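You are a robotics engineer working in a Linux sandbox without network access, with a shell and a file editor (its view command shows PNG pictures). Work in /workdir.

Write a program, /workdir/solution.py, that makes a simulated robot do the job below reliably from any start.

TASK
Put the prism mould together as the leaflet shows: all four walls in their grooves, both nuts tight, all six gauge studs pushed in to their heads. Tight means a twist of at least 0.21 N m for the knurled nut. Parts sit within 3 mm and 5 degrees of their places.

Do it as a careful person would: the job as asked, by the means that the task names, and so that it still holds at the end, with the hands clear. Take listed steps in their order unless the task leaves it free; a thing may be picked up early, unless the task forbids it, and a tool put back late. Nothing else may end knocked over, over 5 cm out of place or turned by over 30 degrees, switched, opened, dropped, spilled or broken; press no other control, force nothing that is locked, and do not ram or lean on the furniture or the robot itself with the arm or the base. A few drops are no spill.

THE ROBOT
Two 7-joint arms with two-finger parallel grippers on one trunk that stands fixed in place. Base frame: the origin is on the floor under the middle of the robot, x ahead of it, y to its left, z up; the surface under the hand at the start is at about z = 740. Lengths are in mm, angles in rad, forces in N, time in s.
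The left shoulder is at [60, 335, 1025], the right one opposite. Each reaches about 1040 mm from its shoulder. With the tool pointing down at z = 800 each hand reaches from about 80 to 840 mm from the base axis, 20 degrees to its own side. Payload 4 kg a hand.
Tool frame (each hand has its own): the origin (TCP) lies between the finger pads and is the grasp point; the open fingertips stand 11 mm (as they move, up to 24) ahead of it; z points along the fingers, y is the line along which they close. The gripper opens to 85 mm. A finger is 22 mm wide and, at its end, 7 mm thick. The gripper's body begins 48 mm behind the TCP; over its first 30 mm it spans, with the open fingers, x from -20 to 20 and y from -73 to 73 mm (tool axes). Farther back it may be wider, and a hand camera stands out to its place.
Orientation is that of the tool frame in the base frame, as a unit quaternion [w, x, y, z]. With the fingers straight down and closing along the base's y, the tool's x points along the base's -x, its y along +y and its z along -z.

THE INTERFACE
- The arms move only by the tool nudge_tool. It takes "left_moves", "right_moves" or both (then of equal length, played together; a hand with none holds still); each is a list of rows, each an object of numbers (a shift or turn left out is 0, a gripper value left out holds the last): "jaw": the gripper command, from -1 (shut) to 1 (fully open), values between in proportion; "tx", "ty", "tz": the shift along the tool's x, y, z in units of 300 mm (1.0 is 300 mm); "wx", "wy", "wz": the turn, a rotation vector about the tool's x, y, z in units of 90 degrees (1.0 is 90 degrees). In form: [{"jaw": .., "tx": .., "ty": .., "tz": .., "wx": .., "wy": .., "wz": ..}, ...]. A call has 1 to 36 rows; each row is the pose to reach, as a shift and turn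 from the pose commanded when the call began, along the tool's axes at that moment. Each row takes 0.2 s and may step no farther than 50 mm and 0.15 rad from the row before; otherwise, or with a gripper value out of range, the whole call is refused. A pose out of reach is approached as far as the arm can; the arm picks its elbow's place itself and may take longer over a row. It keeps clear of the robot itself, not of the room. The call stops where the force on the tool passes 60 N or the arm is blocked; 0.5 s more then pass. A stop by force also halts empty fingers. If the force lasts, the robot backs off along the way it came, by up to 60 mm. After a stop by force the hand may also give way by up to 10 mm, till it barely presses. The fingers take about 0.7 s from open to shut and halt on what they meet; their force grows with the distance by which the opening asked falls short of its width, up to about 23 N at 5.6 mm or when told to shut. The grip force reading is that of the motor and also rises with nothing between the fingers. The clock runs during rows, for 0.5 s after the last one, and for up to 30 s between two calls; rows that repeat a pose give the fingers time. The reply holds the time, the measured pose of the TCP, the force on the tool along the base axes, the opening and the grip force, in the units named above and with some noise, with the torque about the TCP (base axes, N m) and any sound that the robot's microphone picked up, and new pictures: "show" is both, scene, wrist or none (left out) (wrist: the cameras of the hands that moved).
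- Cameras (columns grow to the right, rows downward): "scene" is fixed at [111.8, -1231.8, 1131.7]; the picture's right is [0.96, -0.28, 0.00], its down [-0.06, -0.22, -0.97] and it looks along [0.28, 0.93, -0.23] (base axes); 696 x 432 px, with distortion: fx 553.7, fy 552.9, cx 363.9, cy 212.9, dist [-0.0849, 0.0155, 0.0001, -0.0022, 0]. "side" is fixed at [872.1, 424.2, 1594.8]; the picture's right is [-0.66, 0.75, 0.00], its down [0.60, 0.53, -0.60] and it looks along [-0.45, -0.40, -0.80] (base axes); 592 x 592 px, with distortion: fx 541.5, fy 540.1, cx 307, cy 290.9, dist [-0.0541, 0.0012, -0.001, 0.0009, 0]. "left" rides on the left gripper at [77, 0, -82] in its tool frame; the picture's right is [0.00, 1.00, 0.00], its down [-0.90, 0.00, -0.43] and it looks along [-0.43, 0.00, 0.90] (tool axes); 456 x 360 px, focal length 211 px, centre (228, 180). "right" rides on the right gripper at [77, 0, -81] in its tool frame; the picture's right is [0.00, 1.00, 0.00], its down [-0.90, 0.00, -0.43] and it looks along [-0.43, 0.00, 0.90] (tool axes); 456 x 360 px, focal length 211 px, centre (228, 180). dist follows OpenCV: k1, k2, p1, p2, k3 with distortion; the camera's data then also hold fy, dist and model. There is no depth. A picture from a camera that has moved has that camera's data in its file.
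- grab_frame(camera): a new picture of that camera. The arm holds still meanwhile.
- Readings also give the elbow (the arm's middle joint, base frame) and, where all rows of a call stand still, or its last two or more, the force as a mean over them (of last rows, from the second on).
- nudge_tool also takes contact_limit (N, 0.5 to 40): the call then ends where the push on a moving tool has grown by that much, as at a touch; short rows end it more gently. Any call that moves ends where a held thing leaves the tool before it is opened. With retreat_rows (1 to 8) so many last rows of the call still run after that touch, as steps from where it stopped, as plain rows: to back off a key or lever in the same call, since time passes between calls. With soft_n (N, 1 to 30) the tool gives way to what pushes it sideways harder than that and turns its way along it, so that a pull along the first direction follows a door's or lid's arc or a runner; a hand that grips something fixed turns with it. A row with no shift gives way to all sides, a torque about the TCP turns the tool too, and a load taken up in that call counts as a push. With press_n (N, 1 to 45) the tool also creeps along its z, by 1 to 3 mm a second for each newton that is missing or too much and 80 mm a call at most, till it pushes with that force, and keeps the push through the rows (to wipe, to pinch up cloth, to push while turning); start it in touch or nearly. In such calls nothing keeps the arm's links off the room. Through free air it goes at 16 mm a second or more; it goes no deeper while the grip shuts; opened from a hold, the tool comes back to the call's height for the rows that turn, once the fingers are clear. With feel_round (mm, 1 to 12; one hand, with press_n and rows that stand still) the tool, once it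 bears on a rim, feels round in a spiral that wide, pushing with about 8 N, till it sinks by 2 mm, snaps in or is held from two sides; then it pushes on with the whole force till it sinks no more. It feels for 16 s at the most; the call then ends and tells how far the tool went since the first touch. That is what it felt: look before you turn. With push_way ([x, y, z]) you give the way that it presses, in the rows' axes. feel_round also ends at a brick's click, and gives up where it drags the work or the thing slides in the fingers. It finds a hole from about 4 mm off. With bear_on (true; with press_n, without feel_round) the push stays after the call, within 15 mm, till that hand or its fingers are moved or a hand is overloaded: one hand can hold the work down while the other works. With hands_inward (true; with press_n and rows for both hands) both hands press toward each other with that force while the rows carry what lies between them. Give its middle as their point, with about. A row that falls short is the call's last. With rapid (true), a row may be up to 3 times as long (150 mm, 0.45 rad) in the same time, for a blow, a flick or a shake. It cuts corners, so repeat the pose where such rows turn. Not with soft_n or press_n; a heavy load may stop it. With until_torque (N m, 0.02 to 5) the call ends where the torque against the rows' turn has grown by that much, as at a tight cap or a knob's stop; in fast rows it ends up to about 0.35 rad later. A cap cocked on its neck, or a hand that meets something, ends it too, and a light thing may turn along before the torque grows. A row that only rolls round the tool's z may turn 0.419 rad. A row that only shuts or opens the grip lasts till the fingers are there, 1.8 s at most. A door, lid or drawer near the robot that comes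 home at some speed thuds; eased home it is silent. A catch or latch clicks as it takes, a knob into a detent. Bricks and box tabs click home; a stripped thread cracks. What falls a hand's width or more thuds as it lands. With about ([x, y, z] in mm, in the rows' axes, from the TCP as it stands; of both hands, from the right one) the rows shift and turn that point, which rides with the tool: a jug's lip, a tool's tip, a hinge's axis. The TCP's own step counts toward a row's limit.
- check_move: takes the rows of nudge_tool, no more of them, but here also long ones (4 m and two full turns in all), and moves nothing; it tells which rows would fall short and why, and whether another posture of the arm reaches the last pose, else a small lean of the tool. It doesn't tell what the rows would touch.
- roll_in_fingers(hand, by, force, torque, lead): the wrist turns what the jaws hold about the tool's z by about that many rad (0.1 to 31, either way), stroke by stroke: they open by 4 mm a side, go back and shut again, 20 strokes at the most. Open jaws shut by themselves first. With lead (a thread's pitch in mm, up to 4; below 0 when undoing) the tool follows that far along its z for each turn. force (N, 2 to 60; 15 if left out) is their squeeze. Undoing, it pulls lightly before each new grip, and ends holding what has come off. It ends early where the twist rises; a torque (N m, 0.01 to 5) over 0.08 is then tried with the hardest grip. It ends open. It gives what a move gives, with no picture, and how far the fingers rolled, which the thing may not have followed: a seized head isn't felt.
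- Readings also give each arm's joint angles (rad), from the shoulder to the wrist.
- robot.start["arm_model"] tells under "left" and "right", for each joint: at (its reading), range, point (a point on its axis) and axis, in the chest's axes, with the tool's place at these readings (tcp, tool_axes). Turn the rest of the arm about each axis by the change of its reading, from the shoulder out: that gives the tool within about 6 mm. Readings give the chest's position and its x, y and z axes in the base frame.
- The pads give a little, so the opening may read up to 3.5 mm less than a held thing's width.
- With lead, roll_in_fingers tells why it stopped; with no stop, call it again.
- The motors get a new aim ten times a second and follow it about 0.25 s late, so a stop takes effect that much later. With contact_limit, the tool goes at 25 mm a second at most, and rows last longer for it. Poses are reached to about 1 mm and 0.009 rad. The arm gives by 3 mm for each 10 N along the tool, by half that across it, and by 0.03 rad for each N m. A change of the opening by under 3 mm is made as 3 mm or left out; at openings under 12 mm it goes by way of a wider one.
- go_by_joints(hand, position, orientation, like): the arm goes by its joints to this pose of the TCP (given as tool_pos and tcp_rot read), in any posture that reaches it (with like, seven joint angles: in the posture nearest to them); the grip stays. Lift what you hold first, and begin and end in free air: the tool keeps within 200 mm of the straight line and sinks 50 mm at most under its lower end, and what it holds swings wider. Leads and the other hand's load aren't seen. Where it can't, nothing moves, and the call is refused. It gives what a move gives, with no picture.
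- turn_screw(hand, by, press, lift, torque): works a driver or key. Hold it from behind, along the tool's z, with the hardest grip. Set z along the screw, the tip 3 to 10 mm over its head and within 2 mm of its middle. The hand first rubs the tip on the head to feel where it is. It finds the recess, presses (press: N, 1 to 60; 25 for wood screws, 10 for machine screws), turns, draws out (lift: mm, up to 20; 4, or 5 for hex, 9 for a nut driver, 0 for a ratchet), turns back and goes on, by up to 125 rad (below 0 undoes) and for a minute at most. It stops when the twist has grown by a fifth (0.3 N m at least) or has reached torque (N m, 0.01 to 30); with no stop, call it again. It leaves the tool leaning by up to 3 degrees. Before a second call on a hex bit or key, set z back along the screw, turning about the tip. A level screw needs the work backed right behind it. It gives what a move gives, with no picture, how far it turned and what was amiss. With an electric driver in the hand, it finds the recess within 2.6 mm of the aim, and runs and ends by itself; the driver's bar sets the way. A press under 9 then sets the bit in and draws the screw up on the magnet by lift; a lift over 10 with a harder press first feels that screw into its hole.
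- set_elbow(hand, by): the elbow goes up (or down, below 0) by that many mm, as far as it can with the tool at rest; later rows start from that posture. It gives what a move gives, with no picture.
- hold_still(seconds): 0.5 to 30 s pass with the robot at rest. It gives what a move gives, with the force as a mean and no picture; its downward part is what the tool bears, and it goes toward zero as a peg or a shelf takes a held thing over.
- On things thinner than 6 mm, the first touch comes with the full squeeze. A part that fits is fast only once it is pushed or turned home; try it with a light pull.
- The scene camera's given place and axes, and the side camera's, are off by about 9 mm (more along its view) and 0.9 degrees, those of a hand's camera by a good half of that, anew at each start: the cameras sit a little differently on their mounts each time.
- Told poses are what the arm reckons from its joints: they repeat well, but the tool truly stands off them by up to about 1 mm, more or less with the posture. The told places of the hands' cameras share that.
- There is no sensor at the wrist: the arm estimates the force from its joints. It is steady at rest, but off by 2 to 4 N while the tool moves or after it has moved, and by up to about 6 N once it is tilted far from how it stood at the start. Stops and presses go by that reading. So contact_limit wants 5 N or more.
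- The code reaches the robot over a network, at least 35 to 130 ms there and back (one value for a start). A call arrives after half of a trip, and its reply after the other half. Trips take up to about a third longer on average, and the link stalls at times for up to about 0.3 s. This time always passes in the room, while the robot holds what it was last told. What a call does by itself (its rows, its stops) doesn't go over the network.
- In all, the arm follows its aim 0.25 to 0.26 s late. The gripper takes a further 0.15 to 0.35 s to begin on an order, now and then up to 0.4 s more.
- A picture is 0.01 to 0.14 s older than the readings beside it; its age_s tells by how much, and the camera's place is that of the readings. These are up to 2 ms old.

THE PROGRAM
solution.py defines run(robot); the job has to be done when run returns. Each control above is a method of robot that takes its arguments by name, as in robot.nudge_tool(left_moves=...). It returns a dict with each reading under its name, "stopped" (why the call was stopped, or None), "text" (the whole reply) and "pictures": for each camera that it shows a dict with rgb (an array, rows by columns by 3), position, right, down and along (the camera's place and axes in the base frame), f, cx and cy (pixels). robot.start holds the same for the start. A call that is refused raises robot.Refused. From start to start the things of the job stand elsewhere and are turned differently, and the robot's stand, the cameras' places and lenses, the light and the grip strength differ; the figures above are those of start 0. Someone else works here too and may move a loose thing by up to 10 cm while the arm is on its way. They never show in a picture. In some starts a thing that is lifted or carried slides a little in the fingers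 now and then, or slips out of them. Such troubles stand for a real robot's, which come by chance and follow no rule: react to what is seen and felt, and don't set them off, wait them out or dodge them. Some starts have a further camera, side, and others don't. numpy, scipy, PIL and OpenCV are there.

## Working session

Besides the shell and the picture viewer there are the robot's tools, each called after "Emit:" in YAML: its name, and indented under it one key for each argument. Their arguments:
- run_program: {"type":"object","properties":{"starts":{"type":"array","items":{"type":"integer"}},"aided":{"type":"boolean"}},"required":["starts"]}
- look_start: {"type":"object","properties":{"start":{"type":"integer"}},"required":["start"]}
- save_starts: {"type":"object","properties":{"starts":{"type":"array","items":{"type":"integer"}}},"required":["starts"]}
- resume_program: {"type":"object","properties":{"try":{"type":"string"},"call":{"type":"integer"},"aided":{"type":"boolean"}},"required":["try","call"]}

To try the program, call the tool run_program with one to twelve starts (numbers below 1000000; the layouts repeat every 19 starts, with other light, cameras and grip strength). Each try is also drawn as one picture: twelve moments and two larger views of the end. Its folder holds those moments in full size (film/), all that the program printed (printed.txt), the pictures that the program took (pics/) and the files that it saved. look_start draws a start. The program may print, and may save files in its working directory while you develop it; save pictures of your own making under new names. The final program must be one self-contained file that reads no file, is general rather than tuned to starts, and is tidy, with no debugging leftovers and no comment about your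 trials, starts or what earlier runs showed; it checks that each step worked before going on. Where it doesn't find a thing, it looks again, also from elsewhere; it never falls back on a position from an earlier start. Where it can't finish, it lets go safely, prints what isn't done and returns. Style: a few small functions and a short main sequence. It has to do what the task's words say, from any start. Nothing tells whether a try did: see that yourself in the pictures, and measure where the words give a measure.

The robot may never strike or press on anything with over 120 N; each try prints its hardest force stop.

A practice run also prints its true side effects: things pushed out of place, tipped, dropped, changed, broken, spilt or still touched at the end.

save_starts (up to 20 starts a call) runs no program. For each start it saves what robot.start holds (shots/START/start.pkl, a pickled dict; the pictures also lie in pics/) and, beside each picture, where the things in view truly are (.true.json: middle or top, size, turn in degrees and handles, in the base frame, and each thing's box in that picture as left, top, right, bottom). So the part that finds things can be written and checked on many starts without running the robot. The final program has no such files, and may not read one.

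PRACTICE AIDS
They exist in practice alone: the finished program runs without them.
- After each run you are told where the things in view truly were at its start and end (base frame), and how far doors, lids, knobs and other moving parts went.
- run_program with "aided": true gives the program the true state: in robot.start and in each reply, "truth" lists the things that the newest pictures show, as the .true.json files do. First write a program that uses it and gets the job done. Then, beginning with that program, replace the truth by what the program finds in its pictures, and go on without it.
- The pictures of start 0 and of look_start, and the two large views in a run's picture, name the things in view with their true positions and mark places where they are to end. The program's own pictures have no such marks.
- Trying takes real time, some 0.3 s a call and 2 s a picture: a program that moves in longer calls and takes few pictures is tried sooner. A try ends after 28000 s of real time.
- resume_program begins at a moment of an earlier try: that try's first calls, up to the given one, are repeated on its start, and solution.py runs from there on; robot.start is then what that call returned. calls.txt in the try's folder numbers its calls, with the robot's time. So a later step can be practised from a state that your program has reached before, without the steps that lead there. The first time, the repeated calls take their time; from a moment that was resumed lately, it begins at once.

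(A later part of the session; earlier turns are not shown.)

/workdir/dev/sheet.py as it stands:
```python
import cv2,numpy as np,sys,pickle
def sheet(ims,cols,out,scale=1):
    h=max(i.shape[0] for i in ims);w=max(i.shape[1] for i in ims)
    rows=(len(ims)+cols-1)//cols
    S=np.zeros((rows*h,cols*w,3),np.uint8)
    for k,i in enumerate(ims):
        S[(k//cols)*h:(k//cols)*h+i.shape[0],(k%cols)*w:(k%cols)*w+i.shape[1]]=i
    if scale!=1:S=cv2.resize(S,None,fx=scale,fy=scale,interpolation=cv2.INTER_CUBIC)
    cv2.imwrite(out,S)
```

View /workdir/view/a.png

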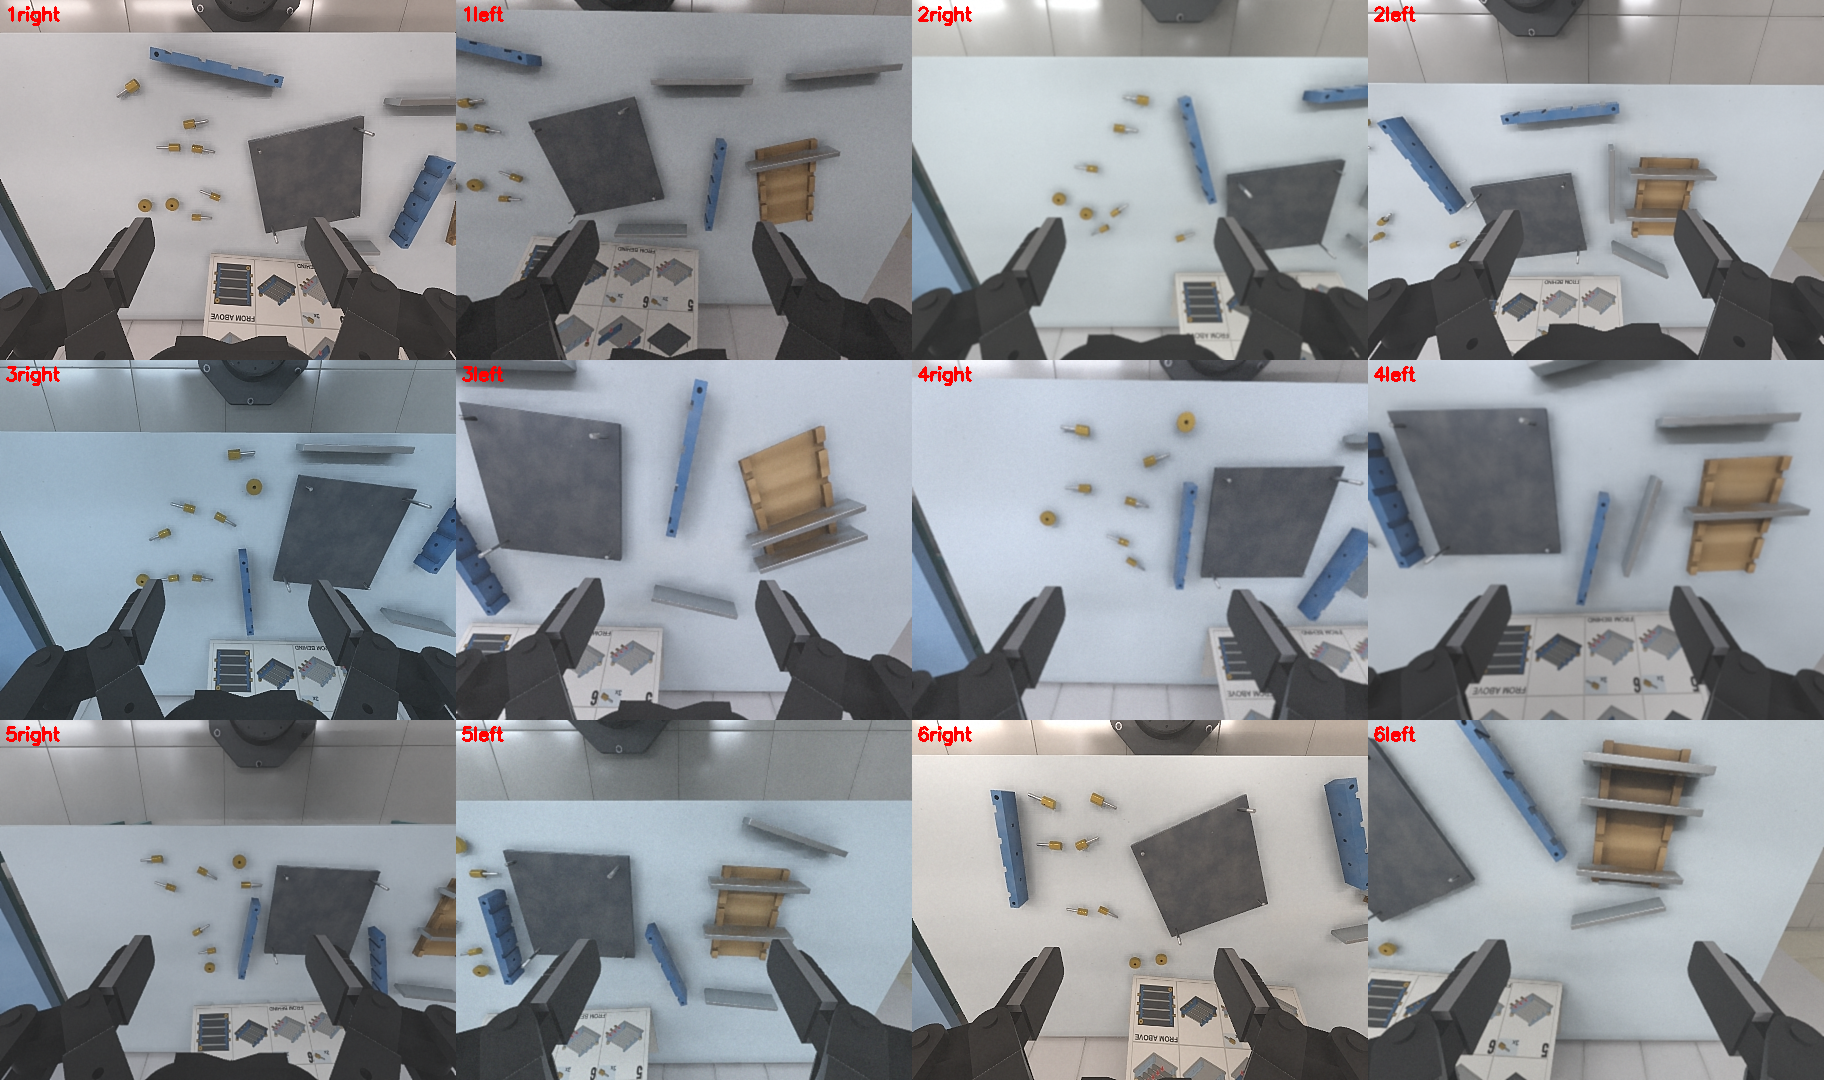

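View /workdir/view/b.png

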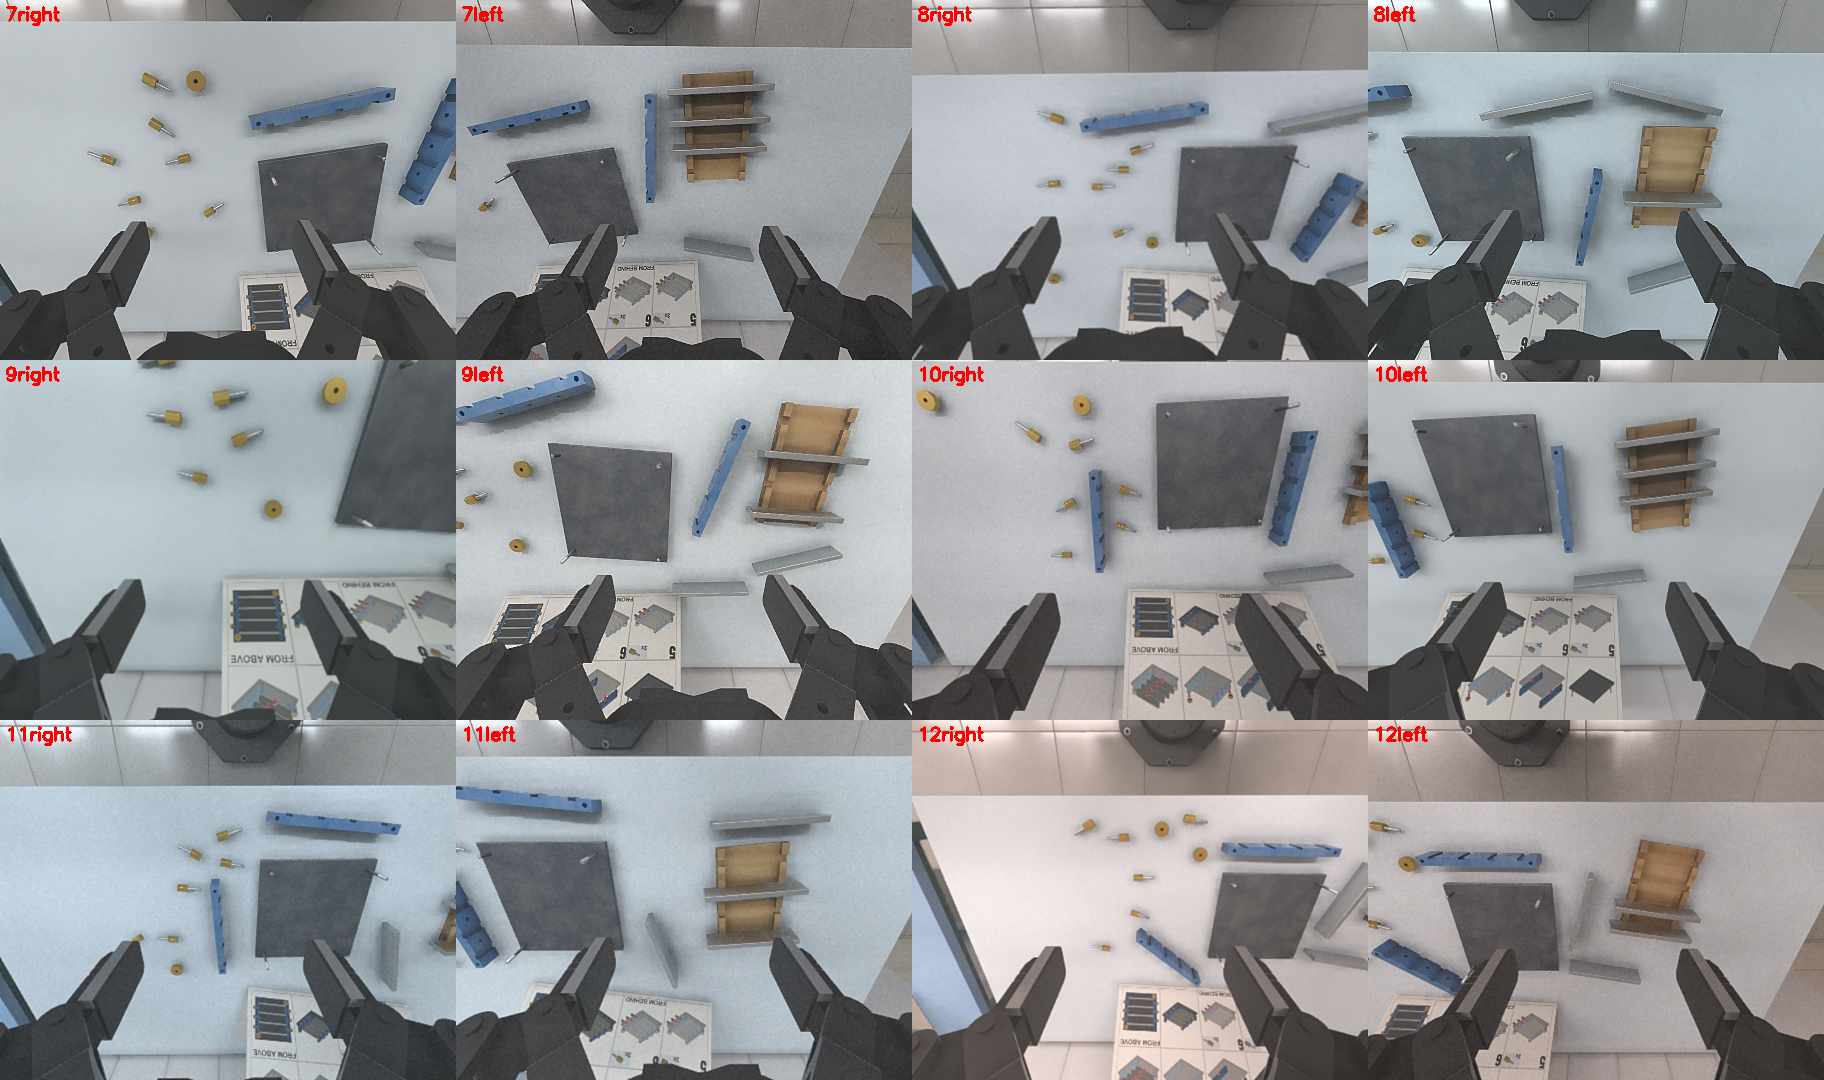

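View /workdir/view/c.png

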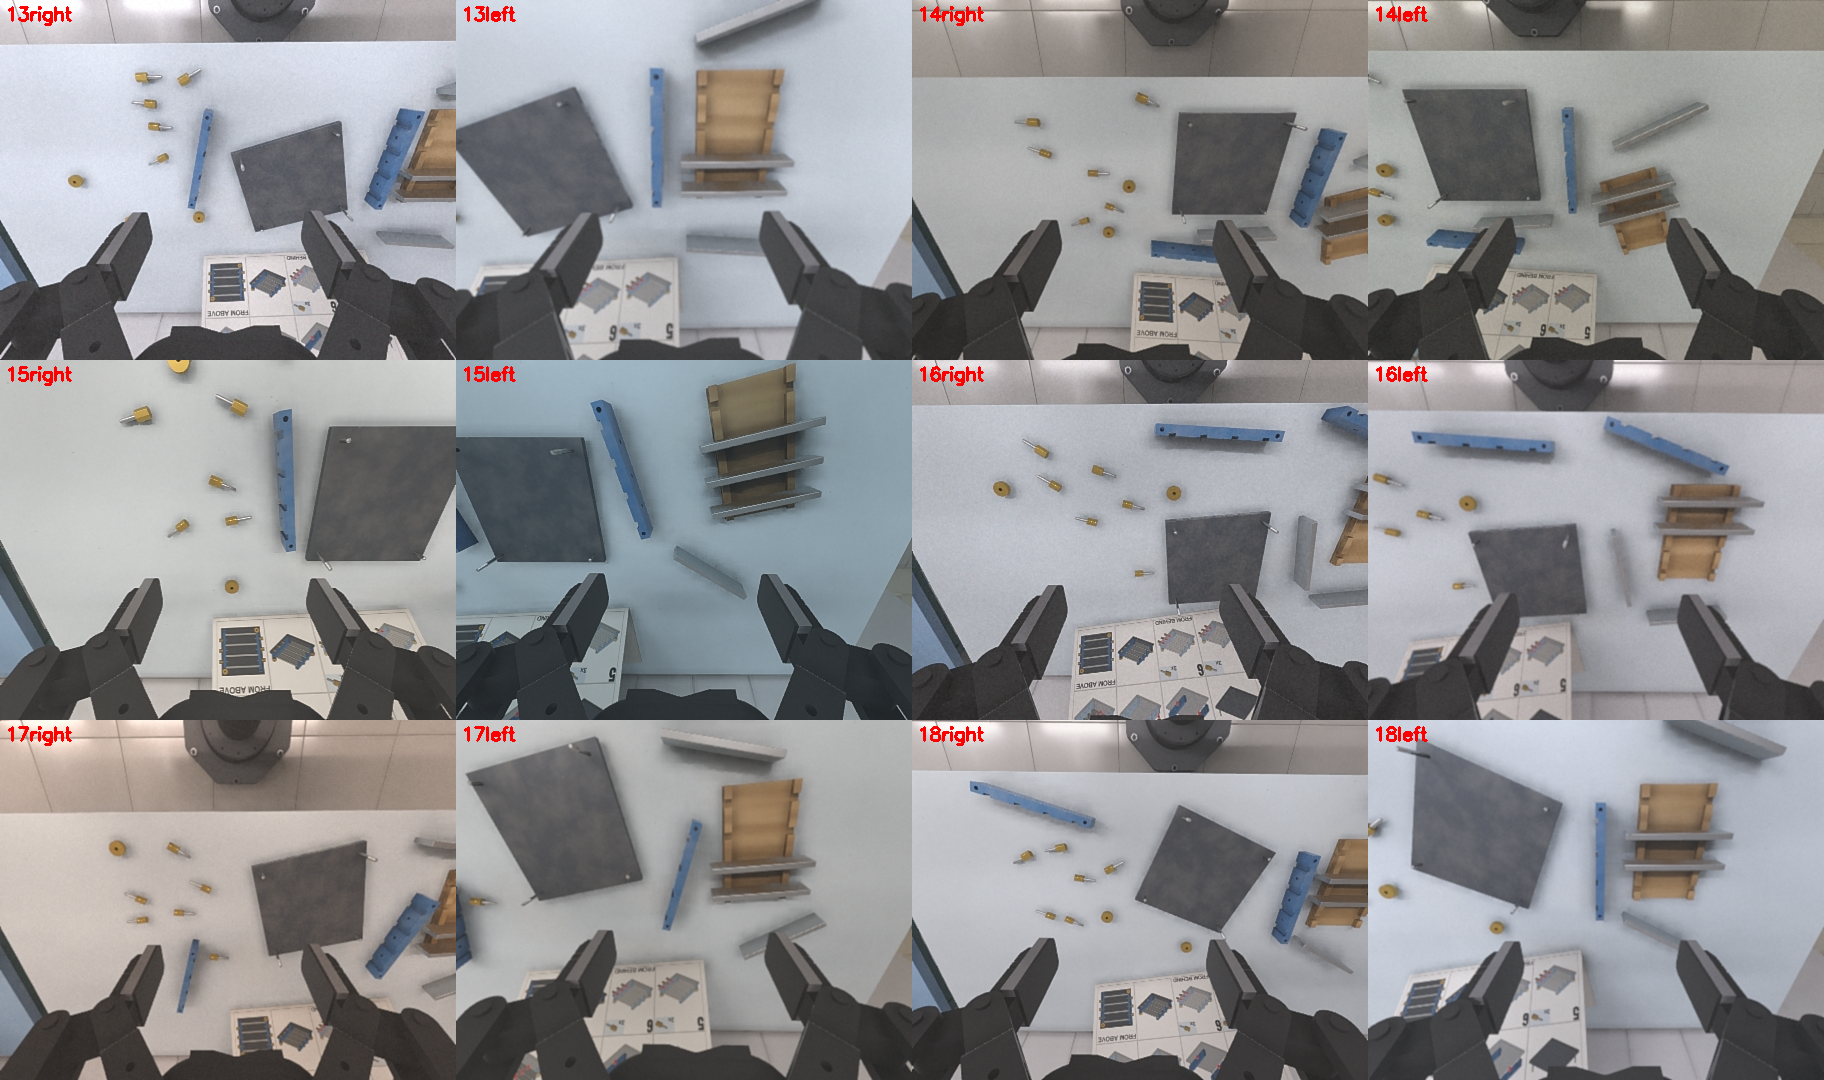

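```bash
cd /workdir; python3 -c "
import sys;sys.path.insert(0,'dev')
from sheet import *
ims=[]
for s in range(0,9):
    for c in ['scene']:
        i=cv2.imread(f'shots/{s}/pics/000_{c}.png');cv2.putText(i,f'{s}{c}',(5,20),0,.6,(0,0,255),2);ims.append(i)
sheet(ims,3,'view/a.png',0.85)
"
```

```text
(no output)
```

View /workdir/view/a.png

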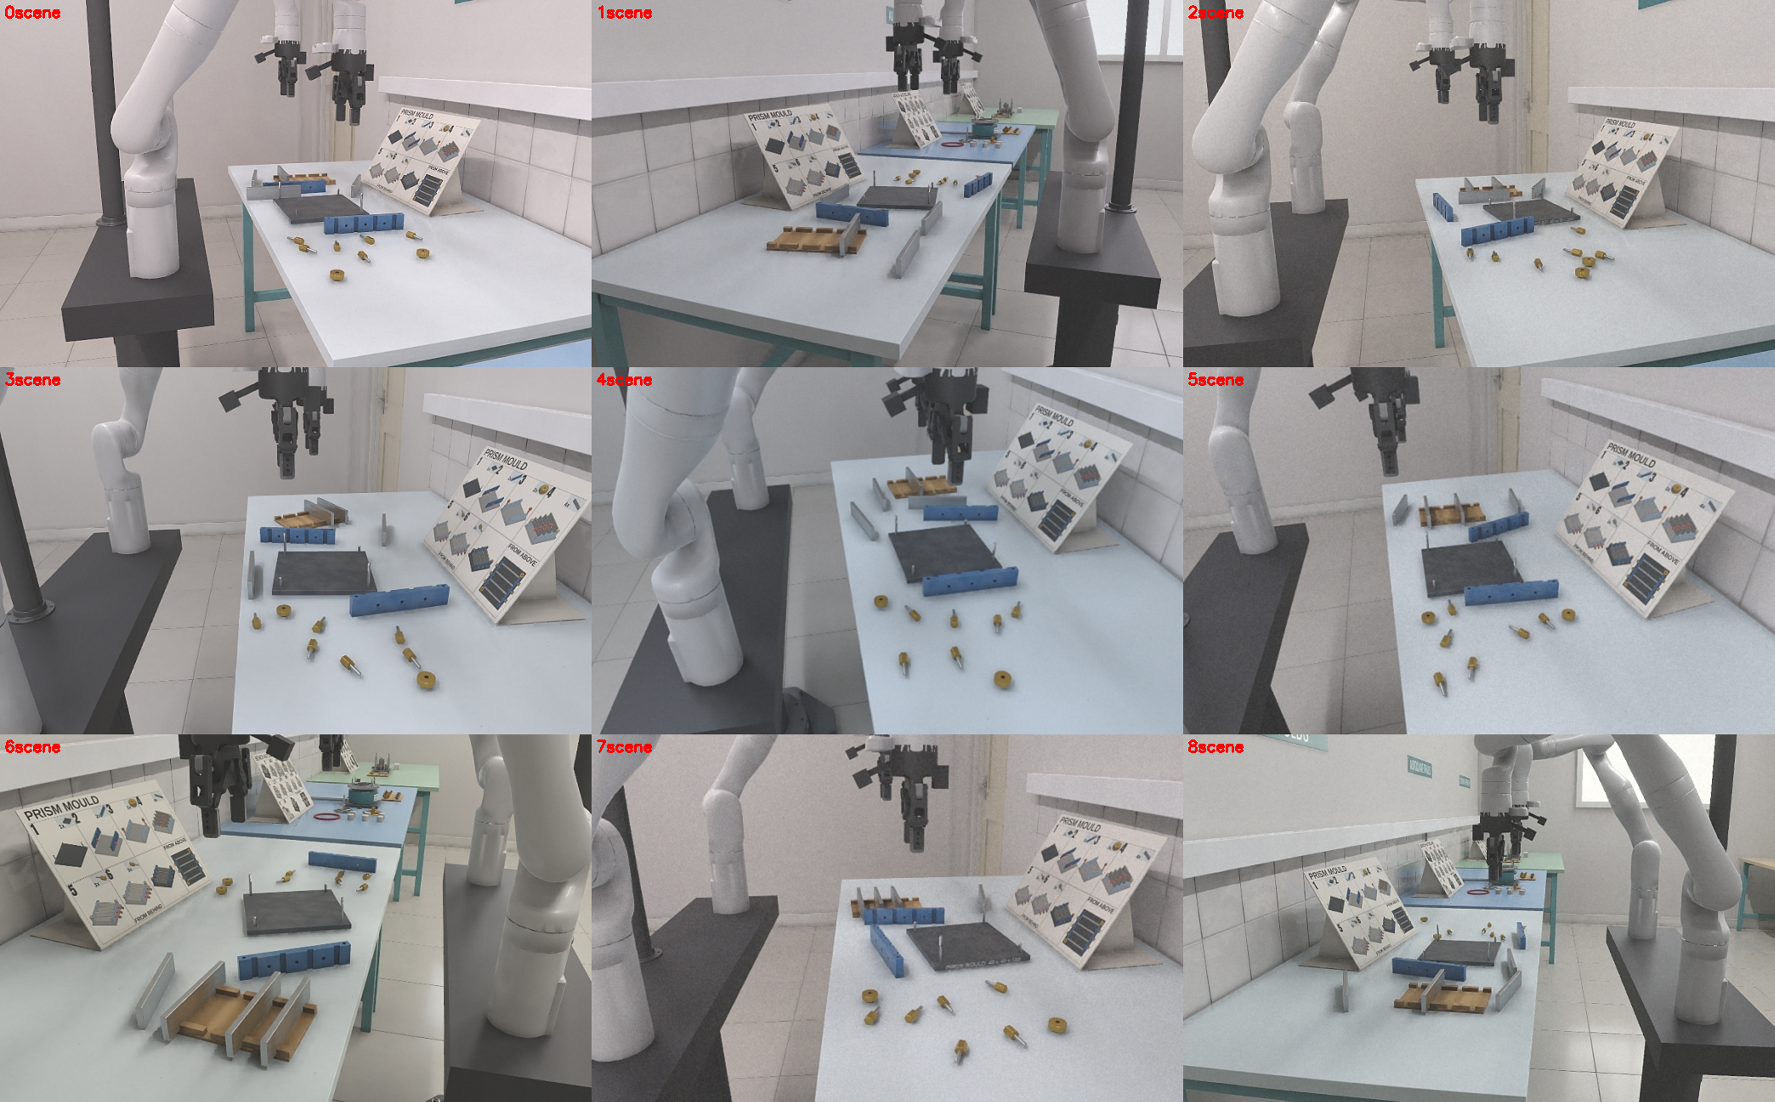

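```bash
cd /workdir; cat > dev/lib0.py <<'E'
import numpy as np, cv2, pickle, time
from scipy.spatial.transform import Rotation as Rot
DOWN=np.array([[-1.,0,0],[0,1,0],[0,0,-1]])
def Rz(a): return Rot.from_euler('z',a,degrees=True).as_matrix()
def Ry(a): return Rot.from_euler('y',a,degrees=True).as_matrix()
def Rx(a): return Rot.from_euler('x',a,degrees=True).as_matrix()
def qmat(q): return Rot.from_quat([q[1],q[2],q[3],q[0]]).as_matrix()
class Arm:
    def __init__(s,robot,side):
        s.robot=robot;s.side=side;s.r=robot.start;s.sync()
    def meas(s): return np.array(s.r[s.side+'_tool_pos']),qmat(s.r[s.side+'_tcp_rot'])
    def sync(s): s.p,s.R=s.meas()
    def rows(s,p,R,step=45,turn=0.14,jaw=None,hold=0):
        d=s.R.T@(np.array(p,float)-s.p);w=Rot.from_matrix(s.R.T@R).as_rotvec()
        n=max(1,int(np.ceil(max(np.linalg.norm(d)/step,np.linalg.norm(w)/turn))))
        out=[]
        for k in list(range(1,n+1))+[n]*hold:
            a=d*k/n/300;b=w*k/n/(np.pi/2)
            r=dict(tx=a[0],ty=a[1],tz=a[2],wx=b[0],wy=b[1],wz=b[2])
            if jaw is not None:r['jaw']=jaw
            out.append({k:float(v) for k,v in r.items()})
        return out
    def go(s,p=None,R=None,step=45,turn=0.14,jaw=None,hold=0,**kw):
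        p=s.p if p is None else np.array(p,float);R=s.R if R is None else R
        rows=s.rows(p,R,step,turn,jaw,hold)
        s.r=s.robot.nudge_tool(**{s.side+'_moves':rows},**kw)
        if s.r['stopped'] or any(k in kw for k in('press_n','soft_n')): s.sync()
        else: s.p,s.R=p,R
        m,M=s.meas()
        print(s.side,'t',s.r['time'],'to',p.round(1),'err',(m-p).round(1),np.degrees(Rot.from_matrix(M@R.T).as_rotvec()).round(2),'F',s.r[s.side+'_ft_force'],'M',s.r[s.side+'_moment'],'w',s.r[s.side+'_grip_width'],s.r[s.side+'_gripper_force'],s.r['stopped'])
        return s.r
    def snap(s,name):
        r=s.robot.grab_frame(camera=s.side)
        pic=r['pictures'][s.side]
        pickle.dump(dict(pic=pic,p=s.meas()[0],R=s.meas()[1],r={k:v for k,v in r.items() if k!='pictures'}),open(name+'.pkl','wb'))
        return pic
E
cat dev/lib0.py > solution.py; cat >> solution.py <<'E'
def run(robot):
    import os;print(os.getcwd(),os.listdir('.'), os.path.exists('/workdir/dev'))
    print([a for a in dir(robot) if not a.startswith('_')])
    L=Arm(robot,'left');R=Arm(robot,'right')
    R.go([480,-400,1050],DOWN)
    for i,(y,z,x) in enumerate([(60,930,690),(130,900,730),(-10,900,730),(130,860,700),(-10,860,700)]):
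        L.go([x,y,z],Ry(-45)@DOWN,hold=2)
        L.snap(f'leaf{i}')
    print(L.r['text'])
    L.go([560,0,930],DOWN,hold=2);L.snap('base0')
    L.go([520,-17,870],DOWN,hold=2);L.snap('base1')
    L.go([500,179,850],DOWN,hold=2);L.snap('plate1')
    L.go([480,100,850],Rz(90)@DOWN,hold=2);L.snap('plate2')
    L.go([480,300,1000],DOWN,hold=2)
    R.go([480,-330,900],DOWN,hold=2);R.snap('studs0')
    R.go([449,-301,790],DOWN,hold=2);R.snap('studs1')
    R.go([396,-456,790],DOWN,hold=2);R.snap('nut1')
    R.go([480,-330,900],DOWN,hold=2)
    for j in [0.5,0,-0.5,-0.8,-1]:
        R.go(jaw=j,hold=3);R.snap(f'jaw{j}')
    print(R.r['text'])
E
```

```text
(no output)
```

Emit:
run_program:
  starts: [0]
  aided: true

```text
start 0: the program ran to its end; ended at 41 s after 37 calls; force stops 0; side effects: none; picture: runs/002_start0/film.png
truly, at the start (base frame, mm): mould base middle [492.0, -17.0, 774.0], turned -88.0 degrees; end plate middle [552.0, -210.0, 760.0], turned 87.0 degrees; end plate middle [470.0, 179.0, 760.0], turned -90.0 degrees; mould wall middle [465.0, 327.0, 766.0], turned -92.0 degrees; mould wall middle [673.0, 160.0, 760.0], turned -119.0 degrees; mould wall middle [360.0, 302.0, 760.0], turned 78.0 degrees; mould wall middle [393.0, 131.0, 760.0], turned 178.0 degrees; gauge stud middle [365.0, -246.0, 747.0], turned -53.0 degrees; gauge stud middle [449.0, -301.0, 747.0], turned -105.0 degrees; gauge stud middle [529.0, -279.0, 747.0], turned -72.0 degrees; gauge stud middle [380.0, -312.0, 747.0], turned -55.0 degrees; gauge stud middle [483.0, -385.0, 747.0], turned -87.0 degrees; gauge stud middle [648.0, -294.0, 747.0], turned -68.0 degrees; knurled nut middle [612.0, -398.0, 747.0], turned -148.0 degrees; knurled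 nut middle [396.0, -456.0, 747.0], turned -120.0 degrees; wooden holder middle [540.0, 325.0, 748.0], turned -92.0 degrees
truly, at the end (base frame, mm): mould base middle [492.0, -17.0, 774.0], turned -88.0 degrees; end plate middle [552.0, -210.0, 760.0], turned 87.0 degrees; end plate middle [470.0, 179.0, 760.0], turned -90.0 degrees; mould wall middle [465.0, 327.0, 766.0], turned -92.0 degrees; mould wall middle [673.0, 160.0, 760.0], turned -119.0 degrees; mould wall middle [360.0, 302.0, 760.0], turned 78.0 degrees; mould wall middle [393.0, 131.0, 760.0], turned 178.0 degrees; gauge stud middle [365.0, -246.0, 747.0], turned -53.0 degrees; gauge stud middle [449.0, -301.0, 747.0], turned -105.0 degrees; gauge stud middle [529.0, -279.0, 747.0], turned -72.0 degrees; gauge stud middle [380.0, -312.0, 747.0], turned -55.0 degrees; gauge stud middle [483.0, -385.0, 747.0], turned -87.0 degrees; gauge stud middle [648.0, -294.0, 747.0], turned -68.0 degrees; knurled nut middle [612.0, -398.0, 747.0], turned -148.0 degrees; knurled nut middle [396.0, -456.0, 747.0], turned -120.0 degrees; wooden holder middle [540.0, 325.0, 748.0], turned -92.0 degrees
[-0.5  0.7 -0.1] [0. 0. 0.] F [-0.1, -1.1, 1.0] M [0.18, 0.02, 0.01] w 85.3 0.1 None
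left t 17.2 to [500. 179. 850.] err [-0.2  0.4  0.4] [0. 0. 0.] F [-1.1, -1.5, 0.5] M [0.14, -0.14, -0.05] w 85.3 0.0 None
left t 20.6 to [480. 100. 850.] err [0.5 0.7 0.1] [ 0.    0.16 -0.08] F [-1.5, 0.8, 1.0] M [-0.17, -0.02, -0.02] w 85.3 0.0 None
left t 24.0 to [ 480.  300. 1000.] err [0.2 0.4 0.2] [-0.11  0.34  0.  ] F [-1.0, 0.1, 1.3] M [-0.06, -0.13, -0.09] w 85.3 0.1 None
right t 25.8 to [ 480. -330.  900.] err [-0.1  0.3  0. ] [0.11 0.   0.  ] F [-0.3, 0.6, 0.9] M [0.04, -0.06, -0.03] w 85.3 0.1 None
right t 27.5 to [ 449. -301.  790.] err [ 0.1  0.2 -0.1] [0.11 0.   0.  ] F [0.3, 0.4, 0.8] M [-0.33, 0.24, 0.02] w 85.3 0.0 None
right t 29.3 to [ 396. -456.  790.] err [ 0.  -0.2 -0.2] [ 0.11 -0.11 -0.11] F [-0.1, 0.2, 0.9] M [0.11, 0.04, -0.05] w 85.3 0.0 None
right t 31.3 to [ 480. -330.  900.] err [-0.2  0.6 -0.1] [0.11 0.   0.  ] F [0.1, 0.6, -0.6] M [-0.22, -0.09, 0.01] w 85.3 0.0 None
right t 33.0 to [ 480. -330.  900.] err [-0.3  0.5 -0.1] [0.11 0.   0.  ] F [0.1, 0.6, -0.6] M [-0.22, -0.08, 0.02] w 64.0 0.1 None
right t 34.9 to [ 480. -330.  900.] err [-0.3  0.5 -0.1] [0.11 0.   0.  ] F [0.0, 0.4, -0.7] M [-0.18, -0.11, 0.01] w 42.0 0.1 None
right t 36.9 to [ 480. -330.  900.] err [-0.3  0.5 -0.1] [0.11 0.   0.  ] F [0.0, 0.4, -0.6] M [-0.19, -0.11, 0.02] w 21.2 0.0 None
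right t 38.6 to [ 480. -330.  900.] err [-0.3  0.5 -0.1] [0.11 0.   0.  ] F [0.1, 0.5, -0.5] M [-0.2, -0.09, 0.02] w 8.4 0.0 None
right t 40.5 to [ 480. -330.  900.] err [-0.3  0.5 -0.1] [0.11 0.   0.  ] F [0.1, 0.5, -0.6] M [-0.19, -0.1, 0.01] w 0.0 16.9 None
time: 40.5
left_tool_pos: [480.2, 300.4, 1000.1]
left_tcp_rot: [-0.003, 0.0, 1.0, 0.0]
left_ft_force: [-0.8, -1.0, 1.6]
left_mean force: [-0.78, -0.99, 1.65]
left_moment: [0.15, -0.06, -0.07]
left_grip_width: 85.3
left_gripper_force: 0.1
left_joint angles: [-0.517, 0.442, -0.855, 1.611, 0.346, 1.253, 2.738]
left_elbow: [208.9, 423.0, 1406.8]
right_tool_pos: [479.7, -329.5, 899.9]
right_tcp_rot: [0.0, 0.0, 1.0, 0.001]
right_ft_force: [0.1, 0.5, -0.6]
right_mean force: [0.13, 0.49, -0.6]
right_moment: [-0.19, -0.1, 0.01]
right_grip_width: 0.0
right_gripper_force: 16.9
right_joint angles: [-0.679, 0.688, -1.072, 1.798, 0.682, 1.08, 2.498]
right_elbow: [258.9, -502.1, 1354.0]
right joints allow a turn about the tool's z of: [6.283, -1.047]
chest position: [-0.1, 0.0, 1024.9]
chest axes: [[1.0, 0.0, 0.0], [0.0, 1.0, 0.0], [0.0, 0.0, 1.0]]
```

```bash
cd /workdir; ls runs/002_start0 runs/002_start0/*/; head -12 runs/002_start0/printed.txt; head runs/002_start0/calls.txt; cat > dev/show.py <<'E'
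import sys,pickle,cv2,numpy as np
sys.path.insert(0,'/workdir/dev')
from sheet import sheet
# usage: show.py dir cols scale names...
d=sys.argv[1];cols=int(sys.argv[2]);sc=float(sys.argv[3]);ims=[]
for n in sys.argv[4:]:
    if n.endswith('.png'): i=cv2.imread(f'{d}/{n}')
    else: i=pickle.load(open(f'{d}/{n}.pkl','rb'))['pic']['rgb'][...,::-1].copy()
    if n.startswith('leaf'): i=i[::-1,::-1].copy()
    cv2.putText(i,n[-16:],(5,12),0,.4,(0,0,255),1);ims.append(i)
sheet(ims,cols,'/workdir/view/a.png',sc)
E
python3 dev/show.py runs/002_start0 2 2 leaf0 leaf1 leaf2 leaf4
```

```text
runs/002_start0:
base0.pkl
base1.pkl
calls.txt
film
film.png
jaw-0.5.pkl
jaw-0.8.pkl
jaw-1.pkl
jaw0.5.pkl
jaw0.pkl
leaf0.pkl
leaf1.pkl
leaf2.pkl
leaf3.pkl
leaf4.pkl
nut1.pkl
pics
plate1.pkl
plate2.pkl
printed.txt
solution.py
studs0.pkl
studs1.pkl

runs/002_start0/film/:
00_0s.png
01_5s.png
02_5s.png
03_11s.png
04_17s.png
05_24s.png
06_24s.png
07_29s.png
08_35s.png
09_40s.png
10_40s.png
11_41s.png

runs/002_start0/pics/:
000_left.json
000_left.png
000_right.json
000_right.png
000_scene.json
000_scene.png
000_side.json
000_side.png
003_left.json
003_left.png
006_left.json
006_left.png
008_left.json
008_left.png
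010_left.json
010_left.png
013_left.json
013_left.png
015_left.json
015_left.png
017_left.json
017_left.png
020_left.json
020_left.png
022_left.json
022_left.png
026_right.json
026_right.png
028_right.json
028_right.png
031_right.json
031_right.png
034_right.json
034_right.png
037_right.json
037_right.png
039_right.json
039_right.png
041_right.json
041_right.png
044_right.json
044_right.png
/workdir/runs/002_start0 ['.link', 'solution.py', 'printed.txt', 'pics'] True
['Refused', 'start']
right t 1.4 to [ 480. -400. 1050.] err [-0.2  0.2  0.3] [ 0.46 -0.11  0.  ] F [-1.3, 1.3, 0.9] M [-0.12, -0.03, -0.01] w 85.3 0.2 None
left t 3.9 to [690.  60. 930.] err [ 0.3 -0.4 -0.5] [ 0.   -0.03  0.  ] F [-1.4, -1.8, 1.2] M [-0.01, -0.11, 0.2] w 85.3 0.0 None
left t 5.3 to [730. 130. 900.] err [-0.6  0.6 -0.3] [ 0.11 -0.03  0.04] F [-0.2, -1.0, 1.5] M [-0.01, 0.15, 0.2] w 85.3 0.0 None
left t 7.1 to [730. -10. 900.] err [-0.3  0.2 -0.2] [ 0.11 -0.03  0.04] F [-1.4, -2.5, 1.6] M [0.09, 0.1, 0.28] w 85.3 0.0 None
left t 9.4 to [700. 130. 860.] err [ 0.2  0.2 -0.4] [ 0.11 -0.03  0.04] F [-0.4, -2.1, 2.2] M [-0.03, 0.11, 0.18] w 85.3 0.1 None
left t 11.4 to [700. -10. 860.] err [-0.6  0.1 -0.7] [ 0.   -0.03  0.  ] F [-1.9, -2.9, 1.7] M [0.21, -0.03, 0.35] w 85.3 0.0 None
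time: 11.4
left_tool_pos: [699.4, -9.9, 859.3]
left_tcp_rot: [0.383, 0.0, 0.924, 0.0]
left_ft_force: [-1.9, -2.9, 1.7]
1 1.4 s nudge_tool
2 3.9 s nudge_tool
3 4.0 s grab_frame
4 5.3 s nudge_tool
5 5.4 s grab_frame
6 7.1 s nudge_tool
7 7.2 s grab_frame
8 9.4 s nudge_tool
9 9.4 s grab_frame
10 11.4 s nudge_tool
```

View /workdir/view/a.png

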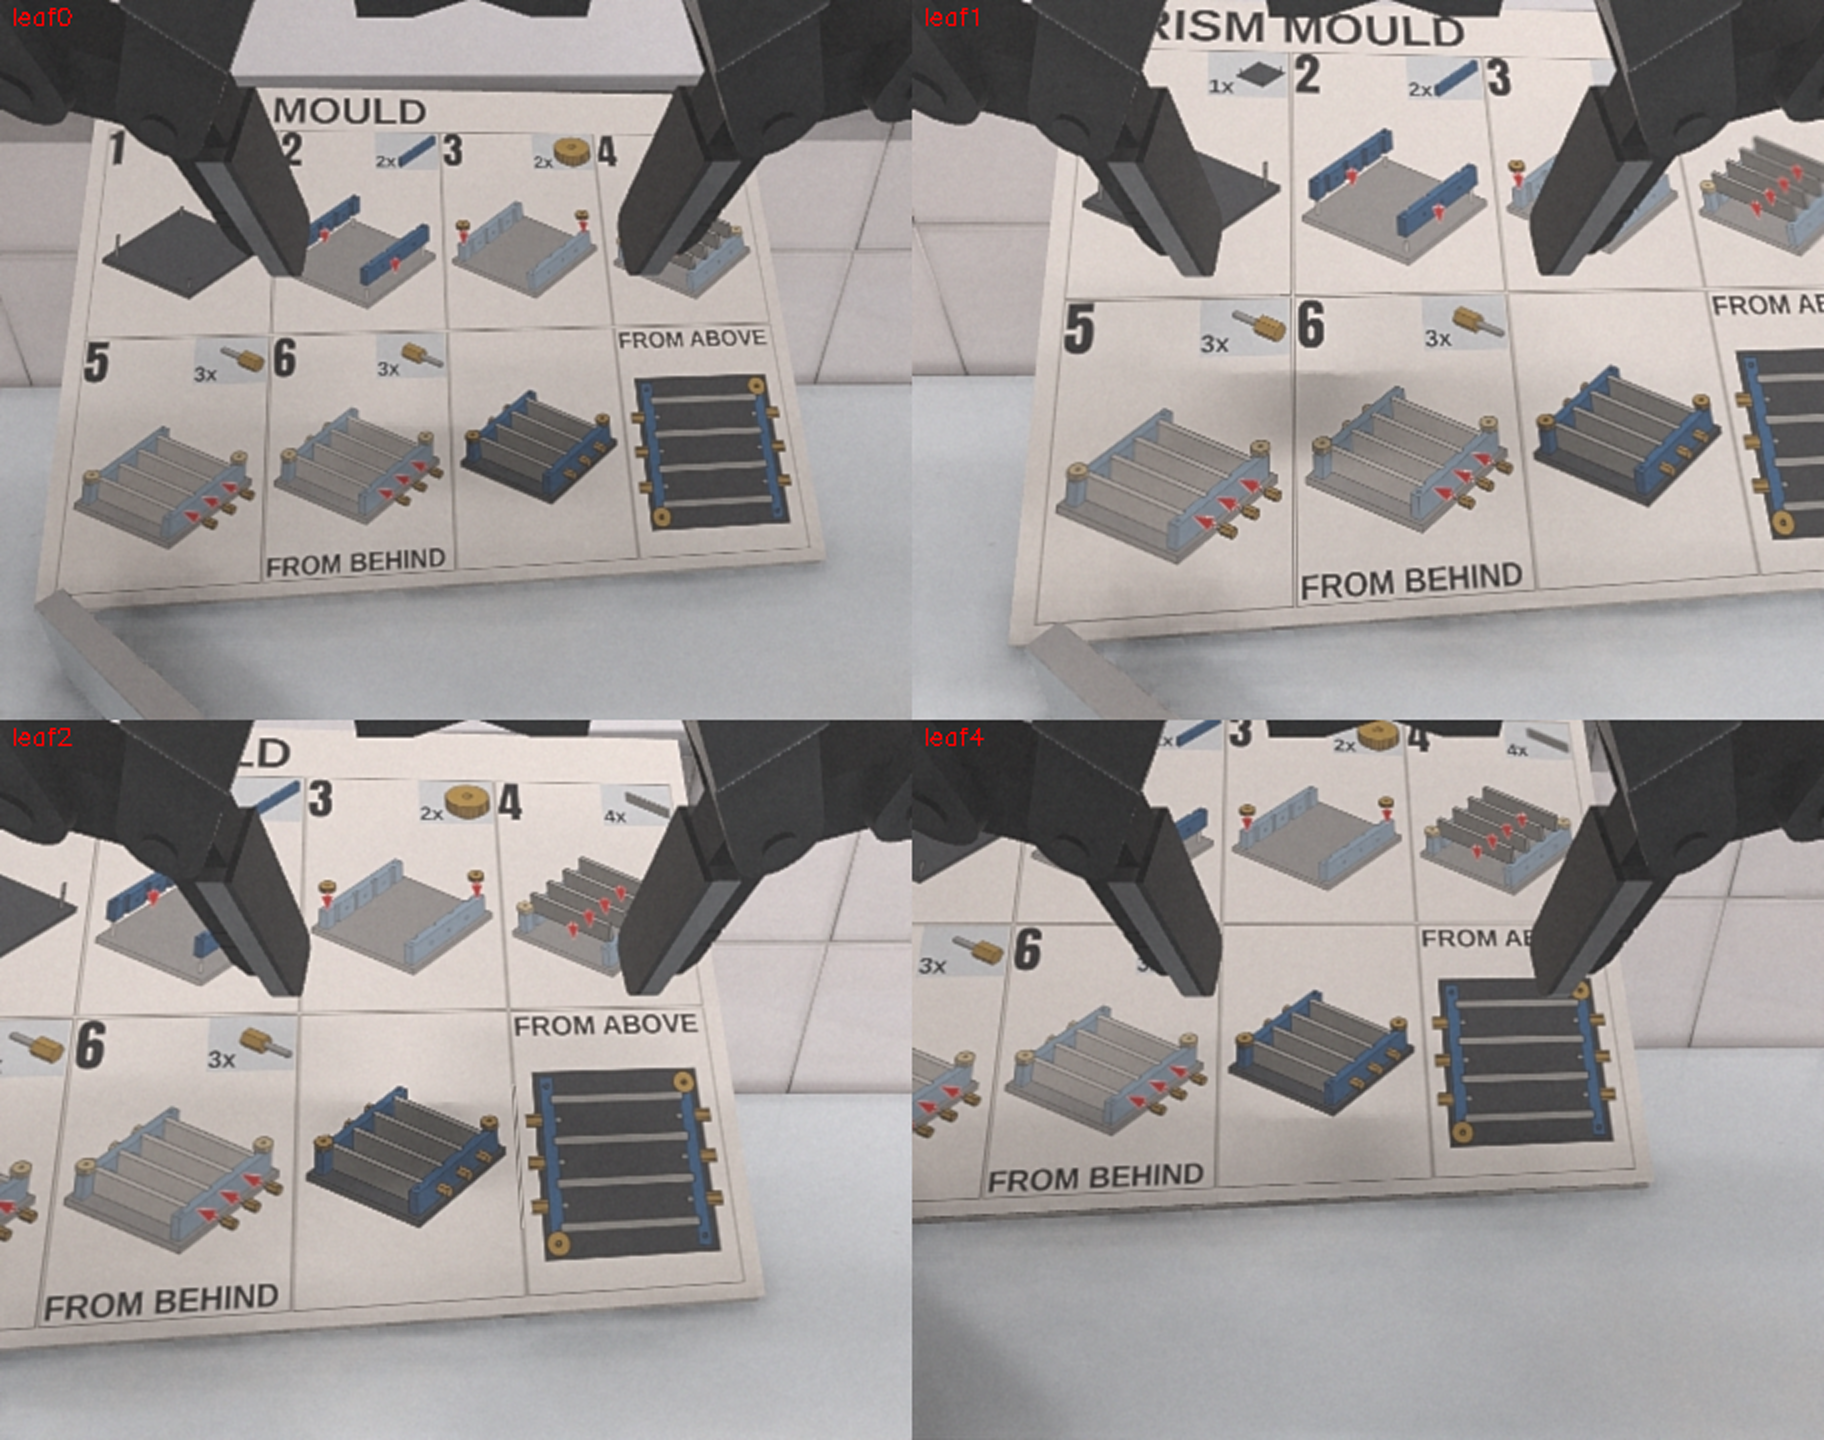

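```bash
cd /workdir; python3 dev/show.py runs/002_start0 3 1.4 base0 base1 plate1 plate2 studs0 studs1 nut1 jaw-0.5 jaw-1
```

```text
(no output)
```

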